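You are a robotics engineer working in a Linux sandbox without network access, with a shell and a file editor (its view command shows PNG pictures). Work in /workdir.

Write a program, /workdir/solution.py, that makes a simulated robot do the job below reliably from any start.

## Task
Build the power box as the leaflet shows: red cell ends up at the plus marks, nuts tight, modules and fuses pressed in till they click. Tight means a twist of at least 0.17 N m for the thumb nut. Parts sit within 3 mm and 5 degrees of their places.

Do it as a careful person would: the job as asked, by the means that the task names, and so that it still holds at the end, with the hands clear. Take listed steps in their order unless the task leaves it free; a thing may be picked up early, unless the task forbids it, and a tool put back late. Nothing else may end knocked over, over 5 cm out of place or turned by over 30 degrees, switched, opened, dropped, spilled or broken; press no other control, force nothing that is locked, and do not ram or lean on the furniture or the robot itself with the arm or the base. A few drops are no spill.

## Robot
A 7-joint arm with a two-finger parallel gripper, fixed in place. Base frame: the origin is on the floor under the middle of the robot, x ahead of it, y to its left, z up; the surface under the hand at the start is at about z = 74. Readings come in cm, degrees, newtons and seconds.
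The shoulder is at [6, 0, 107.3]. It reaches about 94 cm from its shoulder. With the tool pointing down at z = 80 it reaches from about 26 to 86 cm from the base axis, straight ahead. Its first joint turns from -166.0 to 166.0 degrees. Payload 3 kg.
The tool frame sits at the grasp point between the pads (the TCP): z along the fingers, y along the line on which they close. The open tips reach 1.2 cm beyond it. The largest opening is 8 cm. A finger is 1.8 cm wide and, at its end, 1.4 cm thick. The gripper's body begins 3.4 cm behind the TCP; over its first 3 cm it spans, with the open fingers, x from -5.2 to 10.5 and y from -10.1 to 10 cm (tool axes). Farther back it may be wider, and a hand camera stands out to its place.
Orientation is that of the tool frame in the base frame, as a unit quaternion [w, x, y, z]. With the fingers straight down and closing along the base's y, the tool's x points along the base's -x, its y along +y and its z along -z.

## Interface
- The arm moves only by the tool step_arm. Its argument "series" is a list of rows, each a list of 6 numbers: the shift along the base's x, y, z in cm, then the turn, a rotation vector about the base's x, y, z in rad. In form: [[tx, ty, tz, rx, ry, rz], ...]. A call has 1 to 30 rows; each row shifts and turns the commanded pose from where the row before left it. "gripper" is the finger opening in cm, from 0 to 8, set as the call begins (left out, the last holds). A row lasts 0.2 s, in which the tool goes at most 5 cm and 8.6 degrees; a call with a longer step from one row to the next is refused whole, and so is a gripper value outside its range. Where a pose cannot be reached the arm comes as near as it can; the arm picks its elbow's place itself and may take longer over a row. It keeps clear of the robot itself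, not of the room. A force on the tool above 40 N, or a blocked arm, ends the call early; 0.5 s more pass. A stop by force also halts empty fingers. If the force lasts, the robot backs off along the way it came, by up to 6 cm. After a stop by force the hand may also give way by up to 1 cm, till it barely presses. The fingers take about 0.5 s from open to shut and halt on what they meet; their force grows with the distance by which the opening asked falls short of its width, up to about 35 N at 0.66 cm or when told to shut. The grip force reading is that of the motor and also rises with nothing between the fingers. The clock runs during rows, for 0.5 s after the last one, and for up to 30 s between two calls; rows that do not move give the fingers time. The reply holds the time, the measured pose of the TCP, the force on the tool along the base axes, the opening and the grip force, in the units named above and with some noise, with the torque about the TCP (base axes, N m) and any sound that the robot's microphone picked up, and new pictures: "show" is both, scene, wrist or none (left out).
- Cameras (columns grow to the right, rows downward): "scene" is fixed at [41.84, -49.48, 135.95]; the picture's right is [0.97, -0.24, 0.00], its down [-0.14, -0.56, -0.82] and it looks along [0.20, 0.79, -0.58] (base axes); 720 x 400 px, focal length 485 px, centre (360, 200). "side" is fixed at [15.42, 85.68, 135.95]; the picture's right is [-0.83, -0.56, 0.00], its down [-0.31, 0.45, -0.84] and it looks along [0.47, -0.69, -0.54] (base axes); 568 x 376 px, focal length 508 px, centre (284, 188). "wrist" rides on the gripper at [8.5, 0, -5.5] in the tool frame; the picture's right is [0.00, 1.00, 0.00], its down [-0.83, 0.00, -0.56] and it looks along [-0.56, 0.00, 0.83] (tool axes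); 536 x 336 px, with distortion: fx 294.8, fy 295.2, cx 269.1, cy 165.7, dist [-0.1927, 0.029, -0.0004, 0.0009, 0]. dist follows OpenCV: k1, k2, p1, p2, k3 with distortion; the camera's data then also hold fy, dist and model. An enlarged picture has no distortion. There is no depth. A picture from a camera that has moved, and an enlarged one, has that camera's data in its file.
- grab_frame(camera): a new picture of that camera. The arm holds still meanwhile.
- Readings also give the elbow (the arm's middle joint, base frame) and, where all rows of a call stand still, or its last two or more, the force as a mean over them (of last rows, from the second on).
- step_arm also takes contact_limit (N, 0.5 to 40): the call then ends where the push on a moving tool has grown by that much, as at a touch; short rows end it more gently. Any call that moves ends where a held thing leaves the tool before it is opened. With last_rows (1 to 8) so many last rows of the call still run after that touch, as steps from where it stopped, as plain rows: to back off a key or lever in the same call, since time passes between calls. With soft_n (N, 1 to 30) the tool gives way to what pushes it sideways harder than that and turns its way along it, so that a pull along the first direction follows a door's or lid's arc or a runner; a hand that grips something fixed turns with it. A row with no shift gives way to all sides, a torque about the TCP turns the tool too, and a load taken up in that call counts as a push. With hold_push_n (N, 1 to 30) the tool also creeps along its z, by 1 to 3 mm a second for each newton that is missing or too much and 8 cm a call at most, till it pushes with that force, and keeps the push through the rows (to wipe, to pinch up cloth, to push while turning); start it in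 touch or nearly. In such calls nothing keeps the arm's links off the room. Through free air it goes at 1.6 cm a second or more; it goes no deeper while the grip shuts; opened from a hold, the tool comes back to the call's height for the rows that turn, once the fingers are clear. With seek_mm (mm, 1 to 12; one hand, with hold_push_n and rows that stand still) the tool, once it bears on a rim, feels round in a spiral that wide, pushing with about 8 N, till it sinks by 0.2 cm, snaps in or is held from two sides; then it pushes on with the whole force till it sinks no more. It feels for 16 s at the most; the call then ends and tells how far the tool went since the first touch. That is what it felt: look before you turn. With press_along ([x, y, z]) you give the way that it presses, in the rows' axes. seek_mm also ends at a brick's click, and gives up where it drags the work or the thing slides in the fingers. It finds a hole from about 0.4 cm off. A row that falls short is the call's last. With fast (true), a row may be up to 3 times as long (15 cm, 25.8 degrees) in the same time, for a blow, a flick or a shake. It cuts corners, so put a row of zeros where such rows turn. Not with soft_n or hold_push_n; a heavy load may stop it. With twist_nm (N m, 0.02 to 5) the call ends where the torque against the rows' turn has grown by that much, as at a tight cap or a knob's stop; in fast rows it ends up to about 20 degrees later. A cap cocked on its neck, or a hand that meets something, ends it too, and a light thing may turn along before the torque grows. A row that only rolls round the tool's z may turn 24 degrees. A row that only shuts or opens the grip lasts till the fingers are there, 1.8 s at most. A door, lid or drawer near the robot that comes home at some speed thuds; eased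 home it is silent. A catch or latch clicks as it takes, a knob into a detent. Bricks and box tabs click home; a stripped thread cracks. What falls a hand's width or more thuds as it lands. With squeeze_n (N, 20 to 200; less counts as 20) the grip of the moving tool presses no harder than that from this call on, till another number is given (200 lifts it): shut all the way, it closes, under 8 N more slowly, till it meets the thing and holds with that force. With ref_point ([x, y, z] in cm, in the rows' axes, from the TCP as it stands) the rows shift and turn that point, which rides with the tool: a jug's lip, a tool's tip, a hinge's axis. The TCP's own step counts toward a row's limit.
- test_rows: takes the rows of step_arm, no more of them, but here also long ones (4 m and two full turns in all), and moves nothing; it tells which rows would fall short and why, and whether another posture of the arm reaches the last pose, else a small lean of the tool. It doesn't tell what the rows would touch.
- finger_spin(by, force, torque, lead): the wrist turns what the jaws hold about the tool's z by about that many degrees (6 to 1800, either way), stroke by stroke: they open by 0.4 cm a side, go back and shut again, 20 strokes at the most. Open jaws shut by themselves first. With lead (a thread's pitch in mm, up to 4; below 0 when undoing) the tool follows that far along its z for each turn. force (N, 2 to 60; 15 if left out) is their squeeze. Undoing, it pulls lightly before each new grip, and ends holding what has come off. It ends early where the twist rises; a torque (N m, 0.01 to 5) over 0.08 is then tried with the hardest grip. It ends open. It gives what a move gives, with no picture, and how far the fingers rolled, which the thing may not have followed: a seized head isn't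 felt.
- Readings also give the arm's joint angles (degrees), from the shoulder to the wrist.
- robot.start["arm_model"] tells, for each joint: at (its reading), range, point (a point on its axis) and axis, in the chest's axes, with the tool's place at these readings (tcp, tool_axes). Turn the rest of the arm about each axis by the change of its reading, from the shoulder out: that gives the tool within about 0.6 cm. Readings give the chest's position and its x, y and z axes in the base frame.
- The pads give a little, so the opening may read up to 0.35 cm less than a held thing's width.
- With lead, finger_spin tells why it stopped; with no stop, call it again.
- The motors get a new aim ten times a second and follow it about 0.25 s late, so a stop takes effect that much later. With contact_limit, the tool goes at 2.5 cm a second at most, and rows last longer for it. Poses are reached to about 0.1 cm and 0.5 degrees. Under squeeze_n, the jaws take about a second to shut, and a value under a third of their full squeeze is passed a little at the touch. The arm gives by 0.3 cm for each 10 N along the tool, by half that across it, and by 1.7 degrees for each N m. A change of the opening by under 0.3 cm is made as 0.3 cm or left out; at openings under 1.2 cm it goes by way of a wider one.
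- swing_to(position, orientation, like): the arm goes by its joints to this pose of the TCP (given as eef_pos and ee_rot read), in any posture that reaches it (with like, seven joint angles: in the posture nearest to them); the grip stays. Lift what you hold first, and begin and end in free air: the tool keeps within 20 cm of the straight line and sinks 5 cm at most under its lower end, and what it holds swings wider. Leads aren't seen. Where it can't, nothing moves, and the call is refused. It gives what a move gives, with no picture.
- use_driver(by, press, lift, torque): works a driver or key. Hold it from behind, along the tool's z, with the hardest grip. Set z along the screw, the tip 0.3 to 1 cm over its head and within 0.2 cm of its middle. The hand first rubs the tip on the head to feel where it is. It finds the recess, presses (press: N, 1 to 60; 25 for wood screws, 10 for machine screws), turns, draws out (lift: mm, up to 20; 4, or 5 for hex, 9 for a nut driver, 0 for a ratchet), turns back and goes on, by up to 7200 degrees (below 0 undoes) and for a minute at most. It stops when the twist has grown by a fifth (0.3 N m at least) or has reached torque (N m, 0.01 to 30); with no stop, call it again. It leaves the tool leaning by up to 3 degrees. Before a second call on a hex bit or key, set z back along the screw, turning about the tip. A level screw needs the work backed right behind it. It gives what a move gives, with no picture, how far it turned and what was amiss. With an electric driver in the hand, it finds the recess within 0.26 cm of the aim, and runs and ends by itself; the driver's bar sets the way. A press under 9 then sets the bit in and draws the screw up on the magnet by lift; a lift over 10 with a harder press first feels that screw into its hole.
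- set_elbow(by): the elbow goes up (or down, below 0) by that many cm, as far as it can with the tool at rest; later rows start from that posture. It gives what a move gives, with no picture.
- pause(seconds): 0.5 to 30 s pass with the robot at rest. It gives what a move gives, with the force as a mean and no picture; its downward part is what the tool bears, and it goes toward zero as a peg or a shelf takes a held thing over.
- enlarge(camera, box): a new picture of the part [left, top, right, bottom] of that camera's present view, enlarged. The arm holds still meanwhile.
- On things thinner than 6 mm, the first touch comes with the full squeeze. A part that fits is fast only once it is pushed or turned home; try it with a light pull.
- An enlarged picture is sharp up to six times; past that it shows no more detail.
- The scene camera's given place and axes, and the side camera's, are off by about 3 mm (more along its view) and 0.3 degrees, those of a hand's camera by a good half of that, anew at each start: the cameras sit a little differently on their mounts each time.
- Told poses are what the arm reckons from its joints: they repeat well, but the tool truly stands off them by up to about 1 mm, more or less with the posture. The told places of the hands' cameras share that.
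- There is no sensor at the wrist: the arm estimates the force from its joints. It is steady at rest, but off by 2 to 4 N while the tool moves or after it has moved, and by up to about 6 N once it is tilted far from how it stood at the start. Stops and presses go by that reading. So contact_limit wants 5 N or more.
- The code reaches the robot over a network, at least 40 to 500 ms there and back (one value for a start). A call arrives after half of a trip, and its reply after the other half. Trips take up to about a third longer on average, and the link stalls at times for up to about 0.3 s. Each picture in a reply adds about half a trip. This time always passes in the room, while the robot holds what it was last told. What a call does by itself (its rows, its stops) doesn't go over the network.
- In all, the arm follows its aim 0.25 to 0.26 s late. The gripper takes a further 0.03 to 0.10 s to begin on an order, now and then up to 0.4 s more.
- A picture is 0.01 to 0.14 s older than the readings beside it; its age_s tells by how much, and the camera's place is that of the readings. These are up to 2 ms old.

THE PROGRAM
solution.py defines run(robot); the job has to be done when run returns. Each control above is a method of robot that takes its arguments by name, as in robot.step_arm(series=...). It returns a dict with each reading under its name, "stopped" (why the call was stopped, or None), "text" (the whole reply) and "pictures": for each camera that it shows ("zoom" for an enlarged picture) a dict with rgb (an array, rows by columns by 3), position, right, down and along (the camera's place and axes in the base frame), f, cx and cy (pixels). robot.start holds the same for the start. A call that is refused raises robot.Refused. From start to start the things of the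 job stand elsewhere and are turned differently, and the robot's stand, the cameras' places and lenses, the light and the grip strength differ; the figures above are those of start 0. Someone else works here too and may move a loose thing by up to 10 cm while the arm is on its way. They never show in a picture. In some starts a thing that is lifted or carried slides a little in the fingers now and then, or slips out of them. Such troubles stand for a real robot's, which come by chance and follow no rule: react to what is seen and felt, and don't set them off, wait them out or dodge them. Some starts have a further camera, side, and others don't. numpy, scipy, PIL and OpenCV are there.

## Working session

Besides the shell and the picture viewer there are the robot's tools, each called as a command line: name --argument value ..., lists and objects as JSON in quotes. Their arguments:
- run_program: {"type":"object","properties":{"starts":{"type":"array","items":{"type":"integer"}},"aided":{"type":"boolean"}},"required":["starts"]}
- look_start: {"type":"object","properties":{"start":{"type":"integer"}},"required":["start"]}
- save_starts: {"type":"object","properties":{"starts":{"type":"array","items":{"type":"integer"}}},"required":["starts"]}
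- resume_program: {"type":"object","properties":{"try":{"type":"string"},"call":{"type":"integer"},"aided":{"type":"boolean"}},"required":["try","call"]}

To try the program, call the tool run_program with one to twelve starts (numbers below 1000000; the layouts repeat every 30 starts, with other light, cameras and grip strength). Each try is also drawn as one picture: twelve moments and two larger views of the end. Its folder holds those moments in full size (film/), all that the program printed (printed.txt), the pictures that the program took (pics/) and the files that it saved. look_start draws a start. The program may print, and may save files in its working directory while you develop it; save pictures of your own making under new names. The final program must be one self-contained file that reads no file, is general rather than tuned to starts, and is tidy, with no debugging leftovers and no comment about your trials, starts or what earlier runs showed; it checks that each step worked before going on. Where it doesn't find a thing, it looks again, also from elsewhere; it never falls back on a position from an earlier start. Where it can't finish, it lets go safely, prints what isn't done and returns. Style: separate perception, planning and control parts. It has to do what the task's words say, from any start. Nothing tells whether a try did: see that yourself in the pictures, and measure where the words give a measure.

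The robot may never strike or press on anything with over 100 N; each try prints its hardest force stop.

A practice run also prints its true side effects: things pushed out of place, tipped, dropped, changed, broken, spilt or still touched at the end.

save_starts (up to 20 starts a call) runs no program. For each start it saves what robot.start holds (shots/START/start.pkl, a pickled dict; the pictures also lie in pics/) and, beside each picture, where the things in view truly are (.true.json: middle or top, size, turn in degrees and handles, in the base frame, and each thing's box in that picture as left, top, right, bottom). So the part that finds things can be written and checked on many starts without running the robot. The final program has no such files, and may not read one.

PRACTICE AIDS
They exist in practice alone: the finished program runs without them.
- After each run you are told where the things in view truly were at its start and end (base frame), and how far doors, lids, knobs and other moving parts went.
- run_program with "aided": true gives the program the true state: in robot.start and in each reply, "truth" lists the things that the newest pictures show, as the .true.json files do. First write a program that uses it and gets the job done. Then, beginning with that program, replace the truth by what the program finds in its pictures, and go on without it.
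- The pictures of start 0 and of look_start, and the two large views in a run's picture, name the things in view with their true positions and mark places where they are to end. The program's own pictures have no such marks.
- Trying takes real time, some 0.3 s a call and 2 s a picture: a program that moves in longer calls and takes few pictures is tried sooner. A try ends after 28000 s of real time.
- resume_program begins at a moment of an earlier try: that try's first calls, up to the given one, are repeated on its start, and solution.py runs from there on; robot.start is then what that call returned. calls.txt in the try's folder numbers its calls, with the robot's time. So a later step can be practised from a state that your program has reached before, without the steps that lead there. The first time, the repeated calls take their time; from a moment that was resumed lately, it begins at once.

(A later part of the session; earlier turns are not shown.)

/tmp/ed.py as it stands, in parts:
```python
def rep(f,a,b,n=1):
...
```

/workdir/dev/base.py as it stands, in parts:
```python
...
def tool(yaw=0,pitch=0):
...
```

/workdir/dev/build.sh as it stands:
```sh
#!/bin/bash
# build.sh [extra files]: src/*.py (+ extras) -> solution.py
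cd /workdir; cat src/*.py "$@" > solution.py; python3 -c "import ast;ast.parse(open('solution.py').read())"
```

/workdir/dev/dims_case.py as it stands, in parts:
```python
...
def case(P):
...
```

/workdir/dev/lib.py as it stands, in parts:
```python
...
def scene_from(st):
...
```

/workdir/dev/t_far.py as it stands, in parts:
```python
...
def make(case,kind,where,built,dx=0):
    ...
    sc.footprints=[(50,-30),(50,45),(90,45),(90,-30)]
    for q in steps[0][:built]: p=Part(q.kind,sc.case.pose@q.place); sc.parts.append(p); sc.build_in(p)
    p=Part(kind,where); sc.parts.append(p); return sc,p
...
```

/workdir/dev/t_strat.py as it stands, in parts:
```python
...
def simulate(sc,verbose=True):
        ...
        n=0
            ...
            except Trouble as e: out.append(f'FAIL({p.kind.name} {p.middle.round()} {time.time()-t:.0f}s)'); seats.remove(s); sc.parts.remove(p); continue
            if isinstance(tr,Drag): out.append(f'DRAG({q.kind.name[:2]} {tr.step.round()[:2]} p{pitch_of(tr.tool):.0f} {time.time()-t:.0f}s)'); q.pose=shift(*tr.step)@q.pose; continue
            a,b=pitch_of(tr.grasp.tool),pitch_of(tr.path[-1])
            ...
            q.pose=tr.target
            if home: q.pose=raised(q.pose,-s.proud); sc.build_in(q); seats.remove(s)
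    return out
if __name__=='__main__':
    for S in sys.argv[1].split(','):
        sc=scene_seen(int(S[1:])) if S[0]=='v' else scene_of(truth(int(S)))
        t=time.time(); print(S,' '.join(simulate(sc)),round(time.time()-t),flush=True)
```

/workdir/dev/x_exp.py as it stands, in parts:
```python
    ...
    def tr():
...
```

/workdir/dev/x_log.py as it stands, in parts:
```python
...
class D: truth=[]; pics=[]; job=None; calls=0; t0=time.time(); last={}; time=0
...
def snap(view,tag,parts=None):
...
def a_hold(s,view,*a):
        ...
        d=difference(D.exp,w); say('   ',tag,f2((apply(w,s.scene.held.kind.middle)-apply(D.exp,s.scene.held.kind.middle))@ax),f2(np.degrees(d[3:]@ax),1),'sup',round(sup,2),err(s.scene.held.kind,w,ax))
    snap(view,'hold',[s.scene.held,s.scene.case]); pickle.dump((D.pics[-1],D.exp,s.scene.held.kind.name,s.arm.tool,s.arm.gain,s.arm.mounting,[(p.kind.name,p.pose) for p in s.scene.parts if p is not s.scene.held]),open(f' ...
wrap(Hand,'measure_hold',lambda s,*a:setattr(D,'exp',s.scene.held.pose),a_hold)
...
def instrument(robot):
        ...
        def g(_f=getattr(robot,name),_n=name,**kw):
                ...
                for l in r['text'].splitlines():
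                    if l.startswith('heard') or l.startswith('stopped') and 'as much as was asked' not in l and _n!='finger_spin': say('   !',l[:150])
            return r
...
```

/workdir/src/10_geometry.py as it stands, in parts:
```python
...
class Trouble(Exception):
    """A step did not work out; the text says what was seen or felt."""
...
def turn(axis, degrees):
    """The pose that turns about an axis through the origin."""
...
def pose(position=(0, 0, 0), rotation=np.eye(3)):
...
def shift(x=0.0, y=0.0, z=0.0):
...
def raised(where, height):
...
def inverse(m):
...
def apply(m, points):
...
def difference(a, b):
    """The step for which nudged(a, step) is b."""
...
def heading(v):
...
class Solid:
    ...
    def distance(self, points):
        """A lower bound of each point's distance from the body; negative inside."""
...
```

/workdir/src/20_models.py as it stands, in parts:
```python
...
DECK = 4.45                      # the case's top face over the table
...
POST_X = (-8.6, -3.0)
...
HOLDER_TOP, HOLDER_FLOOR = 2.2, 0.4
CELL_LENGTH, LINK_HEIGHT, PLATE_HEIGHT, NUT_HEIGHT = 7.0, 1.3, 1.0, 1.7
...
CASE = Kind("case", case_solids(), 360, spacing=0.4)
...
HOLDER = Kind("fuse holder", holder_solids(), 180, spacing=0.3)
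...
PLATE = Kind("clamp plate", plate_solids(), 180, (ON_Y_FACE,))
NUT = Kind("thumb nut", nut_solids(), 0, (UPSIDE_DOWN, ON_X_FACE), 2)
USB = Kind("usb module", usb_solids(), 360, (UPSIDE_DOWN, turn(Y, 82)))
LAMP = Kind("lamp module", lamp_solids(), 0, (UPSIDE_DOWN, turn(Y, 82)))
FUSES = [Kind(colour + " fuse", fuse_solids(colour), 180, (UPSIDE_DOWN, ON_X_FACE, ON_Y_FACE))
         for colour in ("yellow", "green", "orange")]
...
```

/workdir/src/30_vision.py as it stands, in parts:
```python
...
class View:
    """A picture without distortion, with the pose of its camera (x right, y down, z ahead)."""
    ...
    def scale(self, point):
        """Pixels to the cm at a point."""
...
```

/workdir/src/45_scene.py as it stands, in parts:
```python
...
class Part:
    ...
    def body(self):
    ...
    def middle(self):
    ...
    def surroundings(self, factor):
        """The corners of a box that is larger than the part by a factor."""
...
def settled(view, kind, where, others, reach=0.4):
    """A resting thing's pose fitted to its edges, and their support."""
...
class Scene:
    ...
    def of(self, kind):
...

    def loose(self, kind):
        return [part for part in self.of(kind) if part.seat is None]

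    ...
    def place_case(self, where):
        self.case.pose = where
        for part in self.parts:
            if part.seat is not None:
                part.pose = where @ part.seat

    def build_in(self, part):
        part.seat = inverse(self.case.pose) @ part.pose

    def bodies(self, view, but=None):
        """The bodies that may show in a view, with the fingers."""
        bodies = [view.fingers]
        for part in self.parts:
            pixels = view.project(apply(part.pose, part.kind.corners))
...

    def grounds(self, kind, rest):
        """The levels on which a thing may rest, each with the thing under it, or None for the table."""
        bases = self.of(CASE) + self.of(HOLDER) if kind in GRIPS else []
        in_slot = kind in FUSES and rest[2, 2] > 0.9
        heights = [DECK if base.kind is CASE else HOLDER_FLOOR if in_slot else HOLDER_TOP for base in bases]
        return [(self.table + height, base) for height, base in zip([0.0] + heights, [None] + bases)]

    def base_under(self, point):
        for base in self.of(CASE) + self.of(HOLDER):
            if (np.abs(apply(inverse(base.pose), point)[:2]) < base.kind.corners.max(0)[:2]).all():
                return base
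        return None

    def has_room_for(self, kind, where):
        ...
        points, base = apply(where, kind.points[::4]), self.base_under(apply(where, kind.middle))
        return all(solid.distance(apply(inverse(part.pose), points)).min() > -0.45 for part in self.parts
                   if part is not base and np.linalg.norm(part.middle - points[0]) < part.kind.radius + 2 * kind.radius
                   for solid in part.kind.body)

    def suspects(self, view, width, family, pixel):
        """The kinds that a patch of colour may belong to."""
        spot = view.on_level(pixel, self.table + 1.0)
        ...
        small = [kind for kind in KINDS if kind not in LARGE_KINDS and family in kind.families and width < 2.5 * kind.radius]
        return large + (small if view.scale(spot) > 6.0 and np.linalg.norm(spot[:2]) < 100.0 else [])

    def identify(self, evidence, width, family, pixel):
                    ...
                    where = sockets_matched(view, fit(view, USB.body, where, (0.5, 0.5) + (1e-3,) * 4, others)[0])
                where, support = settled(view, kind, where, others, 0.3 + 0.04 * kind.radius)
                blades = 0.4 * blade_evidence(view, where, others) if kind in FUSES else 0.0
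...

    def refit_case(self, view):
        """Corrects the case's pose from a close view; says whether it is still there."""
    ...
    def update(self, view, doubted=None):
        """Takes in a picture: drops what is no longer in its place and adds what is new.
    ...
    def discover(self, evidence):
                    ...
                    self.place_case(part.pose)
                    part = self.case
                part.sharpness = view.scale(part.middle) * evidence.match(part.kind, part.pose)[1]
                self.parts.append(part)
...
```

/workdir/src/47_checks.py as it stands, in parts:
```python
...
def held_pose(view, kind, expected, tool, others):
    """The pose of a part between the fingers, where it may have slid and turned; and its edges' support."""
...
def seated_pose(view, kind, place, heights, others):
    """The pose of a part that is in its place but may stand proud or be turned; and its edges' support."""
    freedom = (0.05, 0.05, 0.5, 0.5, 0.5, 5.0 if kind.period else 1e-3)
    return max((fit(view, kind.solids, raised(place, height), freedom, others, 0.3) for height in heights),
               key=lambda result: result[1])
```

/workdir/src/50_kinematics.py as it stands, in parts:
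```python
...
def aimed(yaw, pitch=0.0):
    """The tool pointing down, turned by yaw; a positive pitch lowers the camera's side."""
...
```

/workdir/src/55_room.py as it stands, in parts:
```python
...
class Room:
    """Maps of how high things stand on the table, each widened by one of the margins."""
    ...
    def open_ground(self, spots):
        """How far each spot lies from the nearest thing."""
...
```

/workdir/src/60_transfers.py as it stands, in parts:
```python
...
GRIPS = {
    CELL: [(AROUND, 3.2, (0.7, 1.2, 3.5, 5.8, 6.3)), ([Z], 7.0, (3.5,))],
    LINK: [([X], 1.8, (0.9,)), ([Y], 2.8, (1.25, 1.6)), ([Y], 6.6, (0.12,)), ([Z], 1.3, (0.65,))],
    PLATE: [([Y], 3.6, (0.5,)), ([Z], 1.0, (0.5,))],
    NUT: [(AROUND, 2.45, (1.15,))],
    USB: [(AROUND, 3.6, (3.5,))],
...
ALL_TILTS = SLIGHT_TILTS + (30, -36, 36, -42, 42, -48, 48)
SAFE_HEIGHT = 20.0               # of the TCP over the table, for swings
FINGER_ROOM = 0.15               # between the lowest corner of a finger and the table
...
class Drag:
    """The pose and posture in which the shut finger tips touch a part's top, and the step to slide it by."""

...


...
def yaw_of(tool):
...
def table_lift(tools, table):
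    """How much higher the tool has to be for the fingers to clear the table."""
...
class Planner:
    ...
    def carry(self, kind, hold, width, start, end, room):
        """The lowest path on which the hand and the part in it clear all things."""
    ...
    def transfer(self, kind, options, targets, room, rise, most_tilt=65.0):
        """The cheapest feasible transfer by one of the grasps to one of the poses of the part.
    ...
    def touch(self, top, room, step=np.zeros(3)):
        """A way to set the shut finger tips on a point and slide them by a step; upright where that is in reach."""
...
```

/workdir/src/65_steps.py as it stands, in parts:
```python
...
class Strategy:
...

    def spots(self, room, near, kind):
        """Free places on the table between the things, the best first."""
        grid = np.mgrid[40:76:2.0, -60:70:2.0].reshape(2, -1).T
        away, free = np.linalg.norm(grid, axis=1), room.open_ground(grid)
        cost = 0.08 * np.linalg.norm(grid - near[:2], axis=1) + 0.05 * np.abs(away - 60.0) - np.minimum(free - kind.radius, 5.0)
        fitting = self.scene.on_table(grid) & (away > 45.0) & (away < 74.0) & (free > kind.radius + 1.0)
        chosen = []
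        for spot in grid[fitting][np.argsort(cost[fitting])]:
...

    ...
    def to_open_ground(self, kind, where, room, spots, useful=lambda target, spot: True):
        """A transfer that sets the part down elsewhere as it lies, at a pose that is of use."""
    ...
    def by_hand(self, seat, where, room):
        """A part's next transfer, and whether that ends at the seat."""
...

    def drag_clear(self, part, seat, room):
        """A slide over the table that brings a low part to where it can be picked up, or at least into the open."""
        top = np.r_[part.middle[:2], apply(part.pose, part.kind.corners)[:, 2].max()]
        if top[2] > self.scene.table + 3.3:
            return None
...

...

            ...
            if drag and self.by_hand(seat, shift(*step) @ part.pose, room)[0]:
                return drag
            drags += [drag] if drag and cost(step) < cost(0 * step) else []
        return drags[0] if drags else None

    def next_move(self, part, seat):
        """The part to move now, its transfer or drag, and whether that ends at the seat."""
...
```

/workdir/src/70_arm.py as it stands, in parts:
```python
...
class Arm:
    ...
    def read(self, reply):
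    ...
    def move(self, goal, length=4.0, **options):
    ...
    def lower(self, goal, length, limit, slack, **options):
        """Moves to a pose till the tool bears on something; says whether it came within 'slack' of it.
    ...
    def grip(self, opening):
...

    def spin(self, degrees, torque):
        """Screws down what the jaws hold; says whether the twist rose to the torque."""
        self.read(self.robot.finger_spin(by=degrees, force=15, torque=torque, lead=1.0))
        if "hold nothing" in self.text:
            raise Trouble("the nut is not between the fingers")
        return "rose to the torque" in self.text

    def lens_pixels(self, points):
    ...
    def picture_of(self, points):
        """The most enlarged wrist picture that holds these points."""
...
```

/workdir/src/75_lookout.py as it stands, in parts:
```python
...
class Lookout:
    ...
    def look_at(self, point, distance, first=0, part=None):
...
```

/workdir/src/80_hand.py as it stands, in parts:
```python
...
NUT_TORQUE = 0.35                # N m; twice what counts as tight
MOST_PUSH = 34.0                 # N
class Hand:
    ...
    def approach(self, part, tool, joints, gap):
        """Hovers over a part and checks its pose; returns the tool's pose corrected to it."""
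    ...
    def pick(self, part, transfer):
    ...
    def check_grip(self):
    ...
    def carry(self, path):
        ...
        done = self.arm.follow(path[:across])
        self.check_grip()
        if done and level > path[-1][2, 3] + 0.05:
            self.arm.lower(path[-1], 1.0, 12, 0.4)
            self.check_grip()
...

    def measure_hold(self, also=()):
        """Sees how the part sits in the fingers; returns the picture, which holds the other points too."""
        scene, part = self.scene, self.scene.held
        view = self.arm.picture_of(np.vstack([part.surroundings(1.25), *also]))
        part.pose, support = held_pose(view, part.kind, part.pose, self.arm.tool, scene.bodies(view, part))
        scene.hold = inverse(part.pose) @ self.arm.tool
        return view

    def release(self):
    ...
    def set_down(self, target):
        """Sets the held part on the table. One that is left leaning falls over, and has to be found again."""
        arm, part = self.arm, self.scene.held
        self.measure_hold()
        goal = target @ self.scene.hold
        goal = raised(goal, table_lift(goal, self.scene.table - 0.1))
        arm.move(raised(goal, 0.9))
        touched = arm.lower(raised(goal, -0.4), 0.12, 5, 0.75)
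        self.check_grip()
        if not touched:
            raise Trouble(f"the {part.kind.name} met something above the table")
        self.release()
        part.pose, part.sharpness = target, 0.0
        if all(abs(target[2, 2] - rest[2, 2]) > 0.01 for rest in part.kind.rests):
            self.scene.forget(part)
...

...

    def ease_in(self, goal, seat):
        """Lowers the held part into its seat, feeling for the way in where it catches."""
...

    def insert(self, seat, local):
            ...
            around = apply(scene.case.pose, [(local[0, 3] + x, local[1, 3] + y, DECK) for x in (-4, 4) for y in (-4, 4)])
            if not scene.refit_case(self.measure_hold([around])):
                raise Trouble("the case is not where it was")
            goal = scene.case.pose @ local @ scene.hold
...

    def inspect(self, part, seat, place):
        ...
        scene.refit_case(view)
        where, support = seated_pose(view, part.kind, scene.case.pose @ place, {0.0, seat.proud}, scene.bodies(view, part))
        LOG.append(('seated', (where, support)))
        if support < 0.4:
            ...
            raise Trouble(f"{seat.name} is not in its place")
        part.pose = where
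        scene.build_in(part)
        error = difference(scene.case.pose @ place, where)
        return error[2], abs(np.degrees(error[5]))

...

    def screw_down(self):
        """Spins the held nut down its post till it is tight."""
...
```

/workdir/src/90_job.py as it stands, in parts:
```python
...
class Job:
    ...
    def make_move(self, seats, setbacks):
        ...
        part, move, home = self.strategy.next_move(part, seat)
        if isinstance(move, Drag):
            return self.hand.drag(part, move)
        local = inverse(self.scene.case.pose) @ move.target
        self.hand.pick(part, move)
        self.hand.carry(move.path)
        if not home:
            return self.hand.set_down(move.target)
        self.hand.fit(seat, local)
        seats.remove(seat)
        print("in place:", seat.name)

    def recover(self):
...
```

View /workdir/view/a.png

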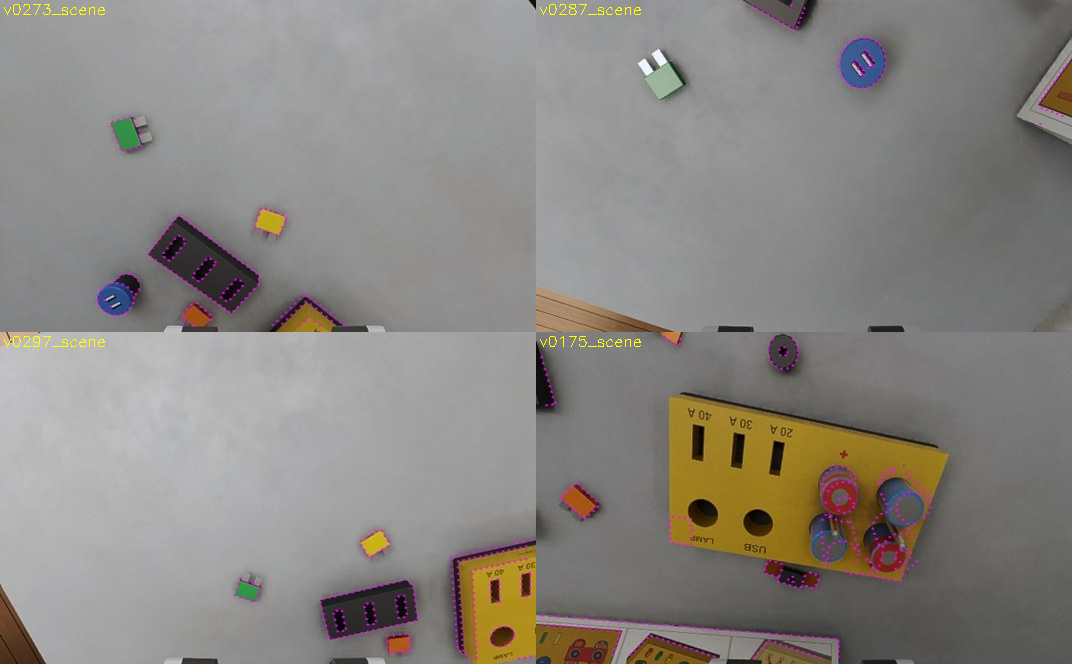

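```bash
cd /workdir && cat > /tmp/e.py <<'EOF'
exec(open('/workdir/dev/ed.py').read())
# ---- scene
f='src/45_scene.py'
rep(f,'''    def loose(self, kind):''','''    def built(self):
        return [part for part in self.parts if part.seat is not None]

    def located(self):
        """The things whose places are known; while the case is missing, so are the parts in it."""
        return [part for part in self.parts if part.seat is None or self.case in self.parts]

    def loose(self, kind):''')
rep(f,'''        for part in self.parts:
            if part.seat is not None:
                part.pose = where @ part.seat
''','''        for part in self.built():
            part.pose = where @ part.seat
''')
rep(f,'''        bodies = [view.fingers]
        for part in self.parts:''','''        bodies = [view.fingers]
        for part in self.located():''')
rep(f,'''    def grounds(self, kind, rest):
        """The levels on which a thing may rest, each with the thing under it, or None for the table."""
        bases = self.of(CASE) + self.of(HOLDER) if kind in GRIPS else []
        in_slot = kind in FUSES and rest[2, 2] > 0.9
        heights = [DECK if base.kind is CASE else HOLDER_FLOOR if in_slot else HOLDER_TOP for base in bases]
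        return [(self.table + height, base) for height, base in zip([0.0] + heights, [None] + bases)]

    def base_under(self, point):
        for base in self.of(CASE) + self.of(HOLDER):
            if (np.abs(apply(inverse(base.pose), point)[:2]) < base.kind.corners.max(0)[:2]).all():
                return base
        return None
''','''    def bases(self):
        """The things that a part may come to rest on, the highest first."""
        return [part for part in self.built() if part.kind is PLATE] + self.of(CASE) + self.of(HOLDER)

    def grounds(self, kind, rest):
        """The levels on which a thing may rest, each with the thing under it, or None for the table."""
        in_slot = kind in FUSES and rest[2, 2] > 0.9
        tops = {PLATE: PLATE_HEIGHT, CASE: DECK, HOLDER: HOLDER_FLOOR if in_slot else HOLDER_TOP}
        return [(self.table, None)] + [(base.pose[2, 3] + tops[base.kind], base) for base in self.bases() if kind in GRIPS]

    def base_under(self, point):
        for base in self.bases():
            local = apply(inverse(base.pose), point)
            if (np.abs(local[:2]) < base.kind.corners.max(0)[:2]).all() and local[2] > -0.1:
                return base
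        return None
''')
rep(f,'''.min() > -0.45 for part in self.parts
''','''.min() > -0.45 for part in self.located()
''')
rep(f,'''        """The kinds that a patch of colour may belong to."""''','''        """The kinds that a patch of colour may belong to. Small things are looked for only once the case is known."""''')
rep(f,'''(small if view.scale(spot) > 6.0''','''(small if self.of(CASE) and view.scale(spot) > 6.0''')
rep(f,'''                where, support = settled(view, kind, where, others, 0.3 + 0.04 * kind.radius)''','''                fittings = [(part.kind.solids, where @ part.seat) for part in self.built() if kind is CASE]
                where, support = settled(view, kind, where, others + fittings, 0.3 + 0.04 * kind.radius)''')
rep(f,'''                    part = self.case
''','''                    part, tried = self.case, []
''')
# ---- strategy
f='src/65_steps.py'
rep(f,'''    def spots(self, room, near, kind):
        """Free places on the table between the things, the best first."""''','''    def spots(self, room, near, kind, keep_off=0.0):
        """Free places on the table between the things, near a point but some way off it; the best first."""''')
rep(f,'''        away, free = np.linalg.norm(grid, axis=1), room.open_ground(grid)
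        cost = 0.08 * np.linalg.norm(grid - near[:2], axis=1) + 0.05''','''        away, off, free = np.linalg.norm(grid, axis=1), np.linalg.norm(grid - near[:2], axis=1), room.open_ground(grid)
        cost = 0.08 * off + 0.05''')
rep(f,'''(free > kind.radius + 1.0)
''','''(free > kind.radius + 1.0) & (off >= keep_off)
''')
s=open('/workdir/'+f).read()
i=s.index('    def next_move(')
s=s[:i]+'''    def out_of_the_way(self, part, point, distance):
        """A transfer that sets a part down at a distance from a point."""
        room = Room(self.scene, part)
        found = self.to_open_ground(part.kind, part.pose, room, self.spots(room, point, part.kind, distance))
        return found and (part, found)

    def move_neighbour(self, part, seat):
        """A transfer of the loose part that keeps the hand from another."""
        others = [p for p in self.scene.parts if p is not part and p.seat is None and p.kind in GRIPS]
        for other in sorted(others, key=lambda p: np.linalg.norm(p.middle - part.middle))[:3]:
            if self.by_hand(seat, part.pose, Room(self.scene, part, other))[0]:
                found = self.out_of_the_way(other, part.middle, 14.0)
                if found:
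                    return found
        return None

    def in_the_way(self, step):
        """The things that the case would run into if it slid by a step."""
        scene, found = self.scene, []
        for part in scene.parts:
            points = apply(part.pose, part.kind.points)
            points = np.vstack([points - share * step for share in (0.5, 1.0)])
            flat = apply(inverse(scene.case.pose), points[points[:, 2] < scene.table + DECK]) * (1, 1, 0)
            if part.seat is None and part is not scene.case and (CASE.body[0].distance(flat) < 1.0).any():
                found.append(part)
        return found

    def move_case(self, part, seat):
        """A pull at a post that slides the case away from a part close behind it, or first a transfer that clears its way."""
        scene, start = self.scene, self.scene.case.pose
        away = heading(scene.case.middle - part.middle)
        steps = [length * turn(Z, away + angle)[:3, 0] for length in (4.5, 9.0) for angle in (0, 25, -25, 50, -50)]
        for step in sorted(steps, key=lambda step: len(self.in_the_way(step)) + np.linalg.norm(step) + 0.1 * step[0]):
            others = self.in_the_way(step)
            if any(p.kind not in GRIPS for p in others) or any(p.kind is PLATE for p in scene.built()):
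                continue
            scene.place_case(shift(*step) @ start)
            helps = self.by_hand(seat, part.pose, Room(scene, part, *others))[0]
            scene.place_case(start)
            if helps and others:
                found = self.out_of_the_way(others[0], scene.case.middle + step, CASE.radius + others[0].kind.radius)
            elif helps:
                found = self.planner.touch(apply(start, POST_GRIP), Room(scene, scene.case, *scene.built()), step)
                found = found and (scene.case, found)
            if helps and found:
                return found
        return None

    def next_move(self, part, seat):
        """The thing to move now, its transfer or drag, and whether that ends at the seat."""
        found, home = self.by_hand(seat, part.pose, Room(self.scene, part))
        if found:
            return part, found, home
        found = self.move_neighbour(part, seat) or self.drag_clear(part, seat) or self.move_case(part, seat)
        if not found:
            raise Trouble(f"the hand cannot get at the {part.kind.name}")
        return *found, False
'''
open('/workdir/'+f,'w').write(s)
rep(f,'''    def drag_clear(self, part, seat, room):''','''    def drag_clear(self, part, seat):''')
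rep(f,'''        top = np.r_[part.middle[:2], apply(part.pose, part.kind.corners)[:, 2].max()]
''','''        room = Room(self.scene, part)
        top = np.r_[part.middle[:2], apply(part.pose, part.kind.corners)[:, 2].max()]
''')
rep(f,'''                return drag
''','''                return part, drag
''')
rep(f,'''return drags[0] if drags else None''','''return (part, drags[0]) if drags else None''')
rep('src/60_transfers.py','''SAFE_HEIGHT =''','''POST_GRIP = (POST_X[1], 0.0, 10.1)   # where the finger tips are when they hold the case by a post
SAFE_HEIGHT =''')
rep('src/60_transfers.py','''"""The pose and posture in which the shut finger tips touch a part's top, and the step to slide it by."""''','''"""The pose and posture in which the fingers take hold of a thing on the table, and the step to slide it by."""''')
# ---- hand
f='src/80_hand.py'
rep(f,'''        """Sees how the part sits in the fingers; returns the picture, which holds the other points too."""
        scene, part = self.scene, self.scene.held
        view = self.arm.picture_of(np.vstack([part.surroundings(1.25), *also]))
        part.pose, support = held_pose(view, part.kind, part.pose, self.arm.tool, scene.bodies(view, part))
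        scene.hold = inverse(part.pose) @ self.arm.tool
        return view
''','''        """Sees how the part sits in the fingers. Returns the picture, which holds the other points too;
        or None if the part has slid too far to be sure of it."""
        scene, part = self.scene, self.scene.held
        view = self.arm.picture_of(np.vstack([part.surroundings(1.25), *also]))
        where, support = held_pose(view, part.kind, part.pose, self.arm.tool, scene.bodies(view, part))
        if support < 0.55:
            return None
        part.pose, scene.hold = where, inverse(where) @ self.arm.tool
        return view
''')
rep(f,'''        """Sets the held part on the table. One that is left leaning falls over, and has to be found again."""
        arm, part = self.arm, self.scene.held
        self.measure_hold()
        goal = target @ self.scene.hold
        goal = raised(goal, table_lift(goal, self.scene.table - 0.1))
        arm.move(raised(goal, 0.9))
        touched = arm.lower(raised(goal, -0.4), 0.12, 5, 0.75)
        self.check_grip()
        if not touched:
''','''        """Sets the held part on the table. One that may be left leaning has to be found again."""
        arm, part = self.arm, self.scene.held
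        sure = self.measure_hold() is not None
        goal = target @ self.scene.hold
        goal = raised(goal, table_lift(goal, self.scene.table - 0.1))
        if sure:
            arm.move(raised(goal, 0.9))
        touched = arm.lower(raised(goal, -0.4), 0.12, 5, 0.75)
        self.check_grip()
        if sure and not touched:
''')
rep(f,'''        if all(abs(target[2, 2]''','''        if not sure or all(abs(target[2, 2]''')
rep(f,'''    def ease_in(self''','''    def pull_case(self, drag):
        """Takes the case by a post and slides it over the table."""
        arm, scene = self.arm, self.scene
        if not arm.lower(self.approach(scene.case, drag.tool, drag.joints, 3.0), 1.0, 8, 0.3):
            raise Trouble("the fingers met something beside the post")
        arm.grip(0.0)
        start = arm.tool
        if 0.3 < arm.gap < 0.9:
            arm.move(shift(*drag.step) @ start, 0.3)
        arm.grip(3.0)
        scene.place_case(shift(*0.85 * difference(start, arm.tool)[:2]) @ scene.case.pose)
        scene.case.sharpness = 0.0
        self.lookout.look_at(scene.case.middle, 36.0)

    def ease_in(self''')
rep(f,'''        self.check_grip()
        return arm.tool[2, 3] < goal[2, 3] + slack
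''','''        self.check_grip()
        return arm.tool[2, 3] < goal[2, 3] + slack and np.linalg.norm(difference(goal, arm.tool)[:2]) < 0.65
''')
rep(f,'''            if not scene.refit_case(self.measure_hold([around])):
''','''            view = self.measure_hold([around])
            if view is None:
                raise Trouble(f"{seat.name} has slid in the fingers")
            if not scene.refit_case(view):
''')
s=open('/workdir/'+f).read()
i=s.index('    def screw_down(')
s=s[:i]+'''    def screw_down(self, part, seat, place, holding):
        """Spins a nut down its post till it is tight, and takes a new hold of it where that is needed."""
        arm = self.arm
        for _ in range(3):
            tight = holding and arm.spin(NUT_TORQUE)
            proud = self.inspect(part, seat, place)[0]
            if tight and proud < 0.35:
                return
            arm.grip(4.2)
            hold = pose(apply(part.pose, NUT_HEIGHT * Z / 2), aimed(yaw_of(arm.tool))[:3, :3]) @ shift(z=-0.6)
            holding = arm.move(raised(hold, 3.0)) and arm.lower(hold, 0.5, 8, 0.25)
        raise Trouble(f"{seat.name} does not run down its post")

    def push_home(self, part, seat, place):
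        """Makes sure that a part which has been let go is home, and presses it there if need be."""
        proud, turned = (seat.proud, 0.0) if part.kind in FUSES else self.inspect(part, seat, place)
        if turned > 3.5:
            raise Trouble(f"{seat.name} is turned by {turned:.0f} degrees")
        if part.kind in [USB, LAMP] + FUSES:
            if not any(abs(self.press(part, place, MOST_PUSH)) < 0.25 for _ in range(2)):
                raise Trouble(f"{seat.name} does not click home")
        elif proud > 0.3 and abs(self.press(part, place, 15.0)) > 0.3:
            raise Trouble(f"{seat.name} does not go down")

    def deliver(self, seat, transfer, local):
        """Takes the held part into its seat. Says whether it is still held; one that slips out there may have dropped in."""
        scene, part = self.scene, self.scene.held
        try:
            self.carry(transfer.path)
            self.insert(seat, local)
        except Trouble as trouble:
            if scene.held or np.linalg.norm(difference(self.arm.tool, transfer.path[-1])[:2]) > 1.0:
                raise
            print("setback:", trouble)
            scene.parts.append(part)
            return False
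        return True

    def fit(self, part, seat, transfer):
        """Picks a part up, fits it into its seat, and makes sure that it is home."""
        scene = self.scene
        local = inverse(scene.case.pose) @ transfer.target
        place = raised(local, -seat.proud)
        self.pick(part, transfer)
        holding = self.deliver(seat, transfer, local)
        scene.held = None
        scene.build_in(part, place)
        try:
            if part.kind is NUT:
                self.screw_down(part, seat, place, holding)
            else:
                self.release()
                self.push_home(part, seat, place)
        except Trouble:
            part.seat = None
            raise
        scene.build_in(part, place)
'''
open('/workdir/'+f,'w').write(s)
rep(f,'''        part.pose = where
        scene.build_in(part)
''','''        scene.build_in(part, inverse(scene.case.pose) @ where)
''')
rep(f,'''        where, support = seated_pose(view, part.kind, scene.case.pose @ place, {0.0, seat.proud}, scene.bodies(view, part))
''','''        heights = [0.0, *np.arange(seat.proud or 0.7, seat.proud + seat.rise - 1.1, 0.7)]
        where, support = seated_pose(view, part.kind, scene.case.pose @ place, heights, scene.bodies(view, part))
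''')
rep('src/47_checks.py','''    return max((fit(view, kind.solids, raised(place, height), freedom, others, 0.3) for height in heights),
               key=lambda result: result[1])
''','''    fits = [fit(view, kind.solids, raised(place, height), freedom, others, 0.3) for height in heights]
    return max(fits, key=lambda result: result[1] - 0.05 * (result[0] - place)[2, 3])
''')
rep('src/45_scene.py','''    def build_in(self, part):
        part.seat = inverse(self.case.pose) @ part.pose
''','''    def build_in(self, part, place):
        part.seat, part.pose = place, self.case.pose @ place
''')
rep('src/70_arm.py','''    def spin(self, degrees, torque):
        """Screws down what the jaws hold; says whether the twist rose to the torque."""
        self.read(self.robot.finger_spin(by=degrees, force=15, torque=torque, lead=1.0))
        if "hold nothing" in self.text:
            raise Trouble("the nut is not between the fingers")
        return "rose to the torque" in self.text
''','''    def spin(self, torque):
        """Screws down what is between the jaws; says whether the twist rose to the torque."""
        for _ in range(4):
            self.read(self.robot.finger_spin(by=900, force=15, torque=torque, lead=1.0))
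            if "rose to the torque" in self.text or "hold nothing" in self.text:
                break
        return "rose to the torque" in self.text
''')
rep('src/90_job.py','''        if isinstance(move, Drag):
            return self.hand.drag(part, move)
        local = inverse(self.scene.case.pose) @ move.target
        self.hand.pick(part, move)
        self.hand.carry(move.path)
        if not home:
            return self.hand.set_down(move.target)
        self.hand.fit(seat, local)
        seats.remove(seat)
        print("in place:", seat.name)
''','''        if home:
            self.hand.fit(part, seat, move)
            seats.remove(seat)
            print("in place:", seat.name)
        elif part is self.scene.case:
            self.hand.pull_case(move)
        elif isinstance(move, Drag):
            self.hand.drag(part, move)
        else:
            self.hand.pick(part, move)
            self.hand.carry(move.path)
            self.hand.set_down(move.target)
''')
for g in ('t_strat','t_odd','t_far'):
    s=open(f'/workdir/dev/{g}.py').read()
    s=s.replace('sc.build_in(q)','sc.build_in(q,inverse(sc.case.pose)@q.pose)').replace('sc.build_in(p)','sc.build_in(p,q.place)').replace("q.pose=shift(*tr.step)@q.pose; continue","q.pose=shift(*tr.step)@q.pose; sc.place_case(sc.case.pose); continue")
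    open(f'/workdir/dev/{g}.py','w').write(s)
rep('dev/x_log.py','''    snap(view,'hold',''','''    view=view or View(D.pics[-1][0],s.arm.gap,s.arm.gain,s.arm.mounting)
    snap(view,'hold',''')
rep('dev/x_log.py',"if l.startswith('heard') or","if l.startswith(('heard','fingers r')) or")
EOF
python3 /tmp/e.py && cat > /tmp/t1.py <<'EOF'
exec(open('/workdir/dev/t_strat.py').read().split("if __name__")[0])
U=pickle.load(open('runs/030_start1/upd0175.pkl','rb')); sc=scene_from(U['before']); v=View(U['pic'][0],U['pic'][1],U['before']['gain'],U['before']['mount'])
sc.update(v)
for l in sc.log: print('     ',l[0],l[1][:3,3].round(1),round(heading(l[1][:3,0])),np.round(l[2:],2))
print([(p.kind.name,p.middle.round(1).tolist()) for p in sc.parts])
S=pickle.load(open('runs/029_start1/state0133.pkl','rb')); sc=scene_from(S)
_bs=build_steps; build_steps=lambda p:_bs(p)[1:]
print(*simulate(sc))
EOF
python3 /tmp/t1.py
```

```text
      confirm case [77.6 23.9 74. ] -84 [0.   0.5  0.96 0.14 0.   0.  ]
      confirm leaflet [97.6 10.5 74.2] -87 [0.   0.3  0.33 0.71 0.   0.  ]
      confirm thumb nut [64.7 20.1 74. ] 0 [0.   0.97 1.   0.87 0.   0.  ]
      confirm orange fuse [83.2 -1.6 74.5] -119 [0.   0.95 1.   1.   0.   0.  ]
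      confirm copper link [87.4 23.8 74. ] 169 [0.   0.83 1.   1.   0.   0.  ]
      case [76.6 23.4 74. ] -92 [243.79   0.79   1.     0.85   0.     0.  ]
      case [76.6 23.4 74. ] 88 [205.36   0.67   1.     0.56   0.     0.  ]
[('leaflet', [105.2, 10.8, 87.2]), ('fuse holder', [70.3, -7.0, 75.1]), ('cell', [74.5, 26.5, 79.0]), ('cell', [79.1, 26.3, 79.0]), ('lamp module', [83.9, -6.8, 76.0]), ('cell', [74.7, 32.1, 79.0]), ('thumb nut', [64.7, 20.1, 74.9]), ('thumb nut', [58.9, 20.4, 74.9]), ('orange fuse', [81.9, -0.4, 74.5]), ('usb module', [88.5, -13.0, 76.0]), ('cell', [79.3, 31.9, 79.0]), ('copper link', [63.4, 8.1, 74.7]), ('copper link', [87.4, 23.8, 74.7]), ('clamp plate', [59.3, -6.5, 74.5]), ('green fuse', [81.2, -18.8, 74.5]), ('yellow fuse', [70.1, -7.1, 76.1]), ('case', [76.6, 23.4, 79.8])]
BLOCKER:ths[6>6](9s) BLOCKER:cos[12>12](8s) DRAG(ca [-4. -0.] p-0 8s) coH[-24>-24] coH clH thH thH laH usH[24>24] yeH[12>12]c4.0 ors[-12>-12] ors[30>-60] orH grs grs[30>-60] grH
```

```bash
cd /workdir && dev/build.sh dev/x_log.py
```

```text
(no output)
```

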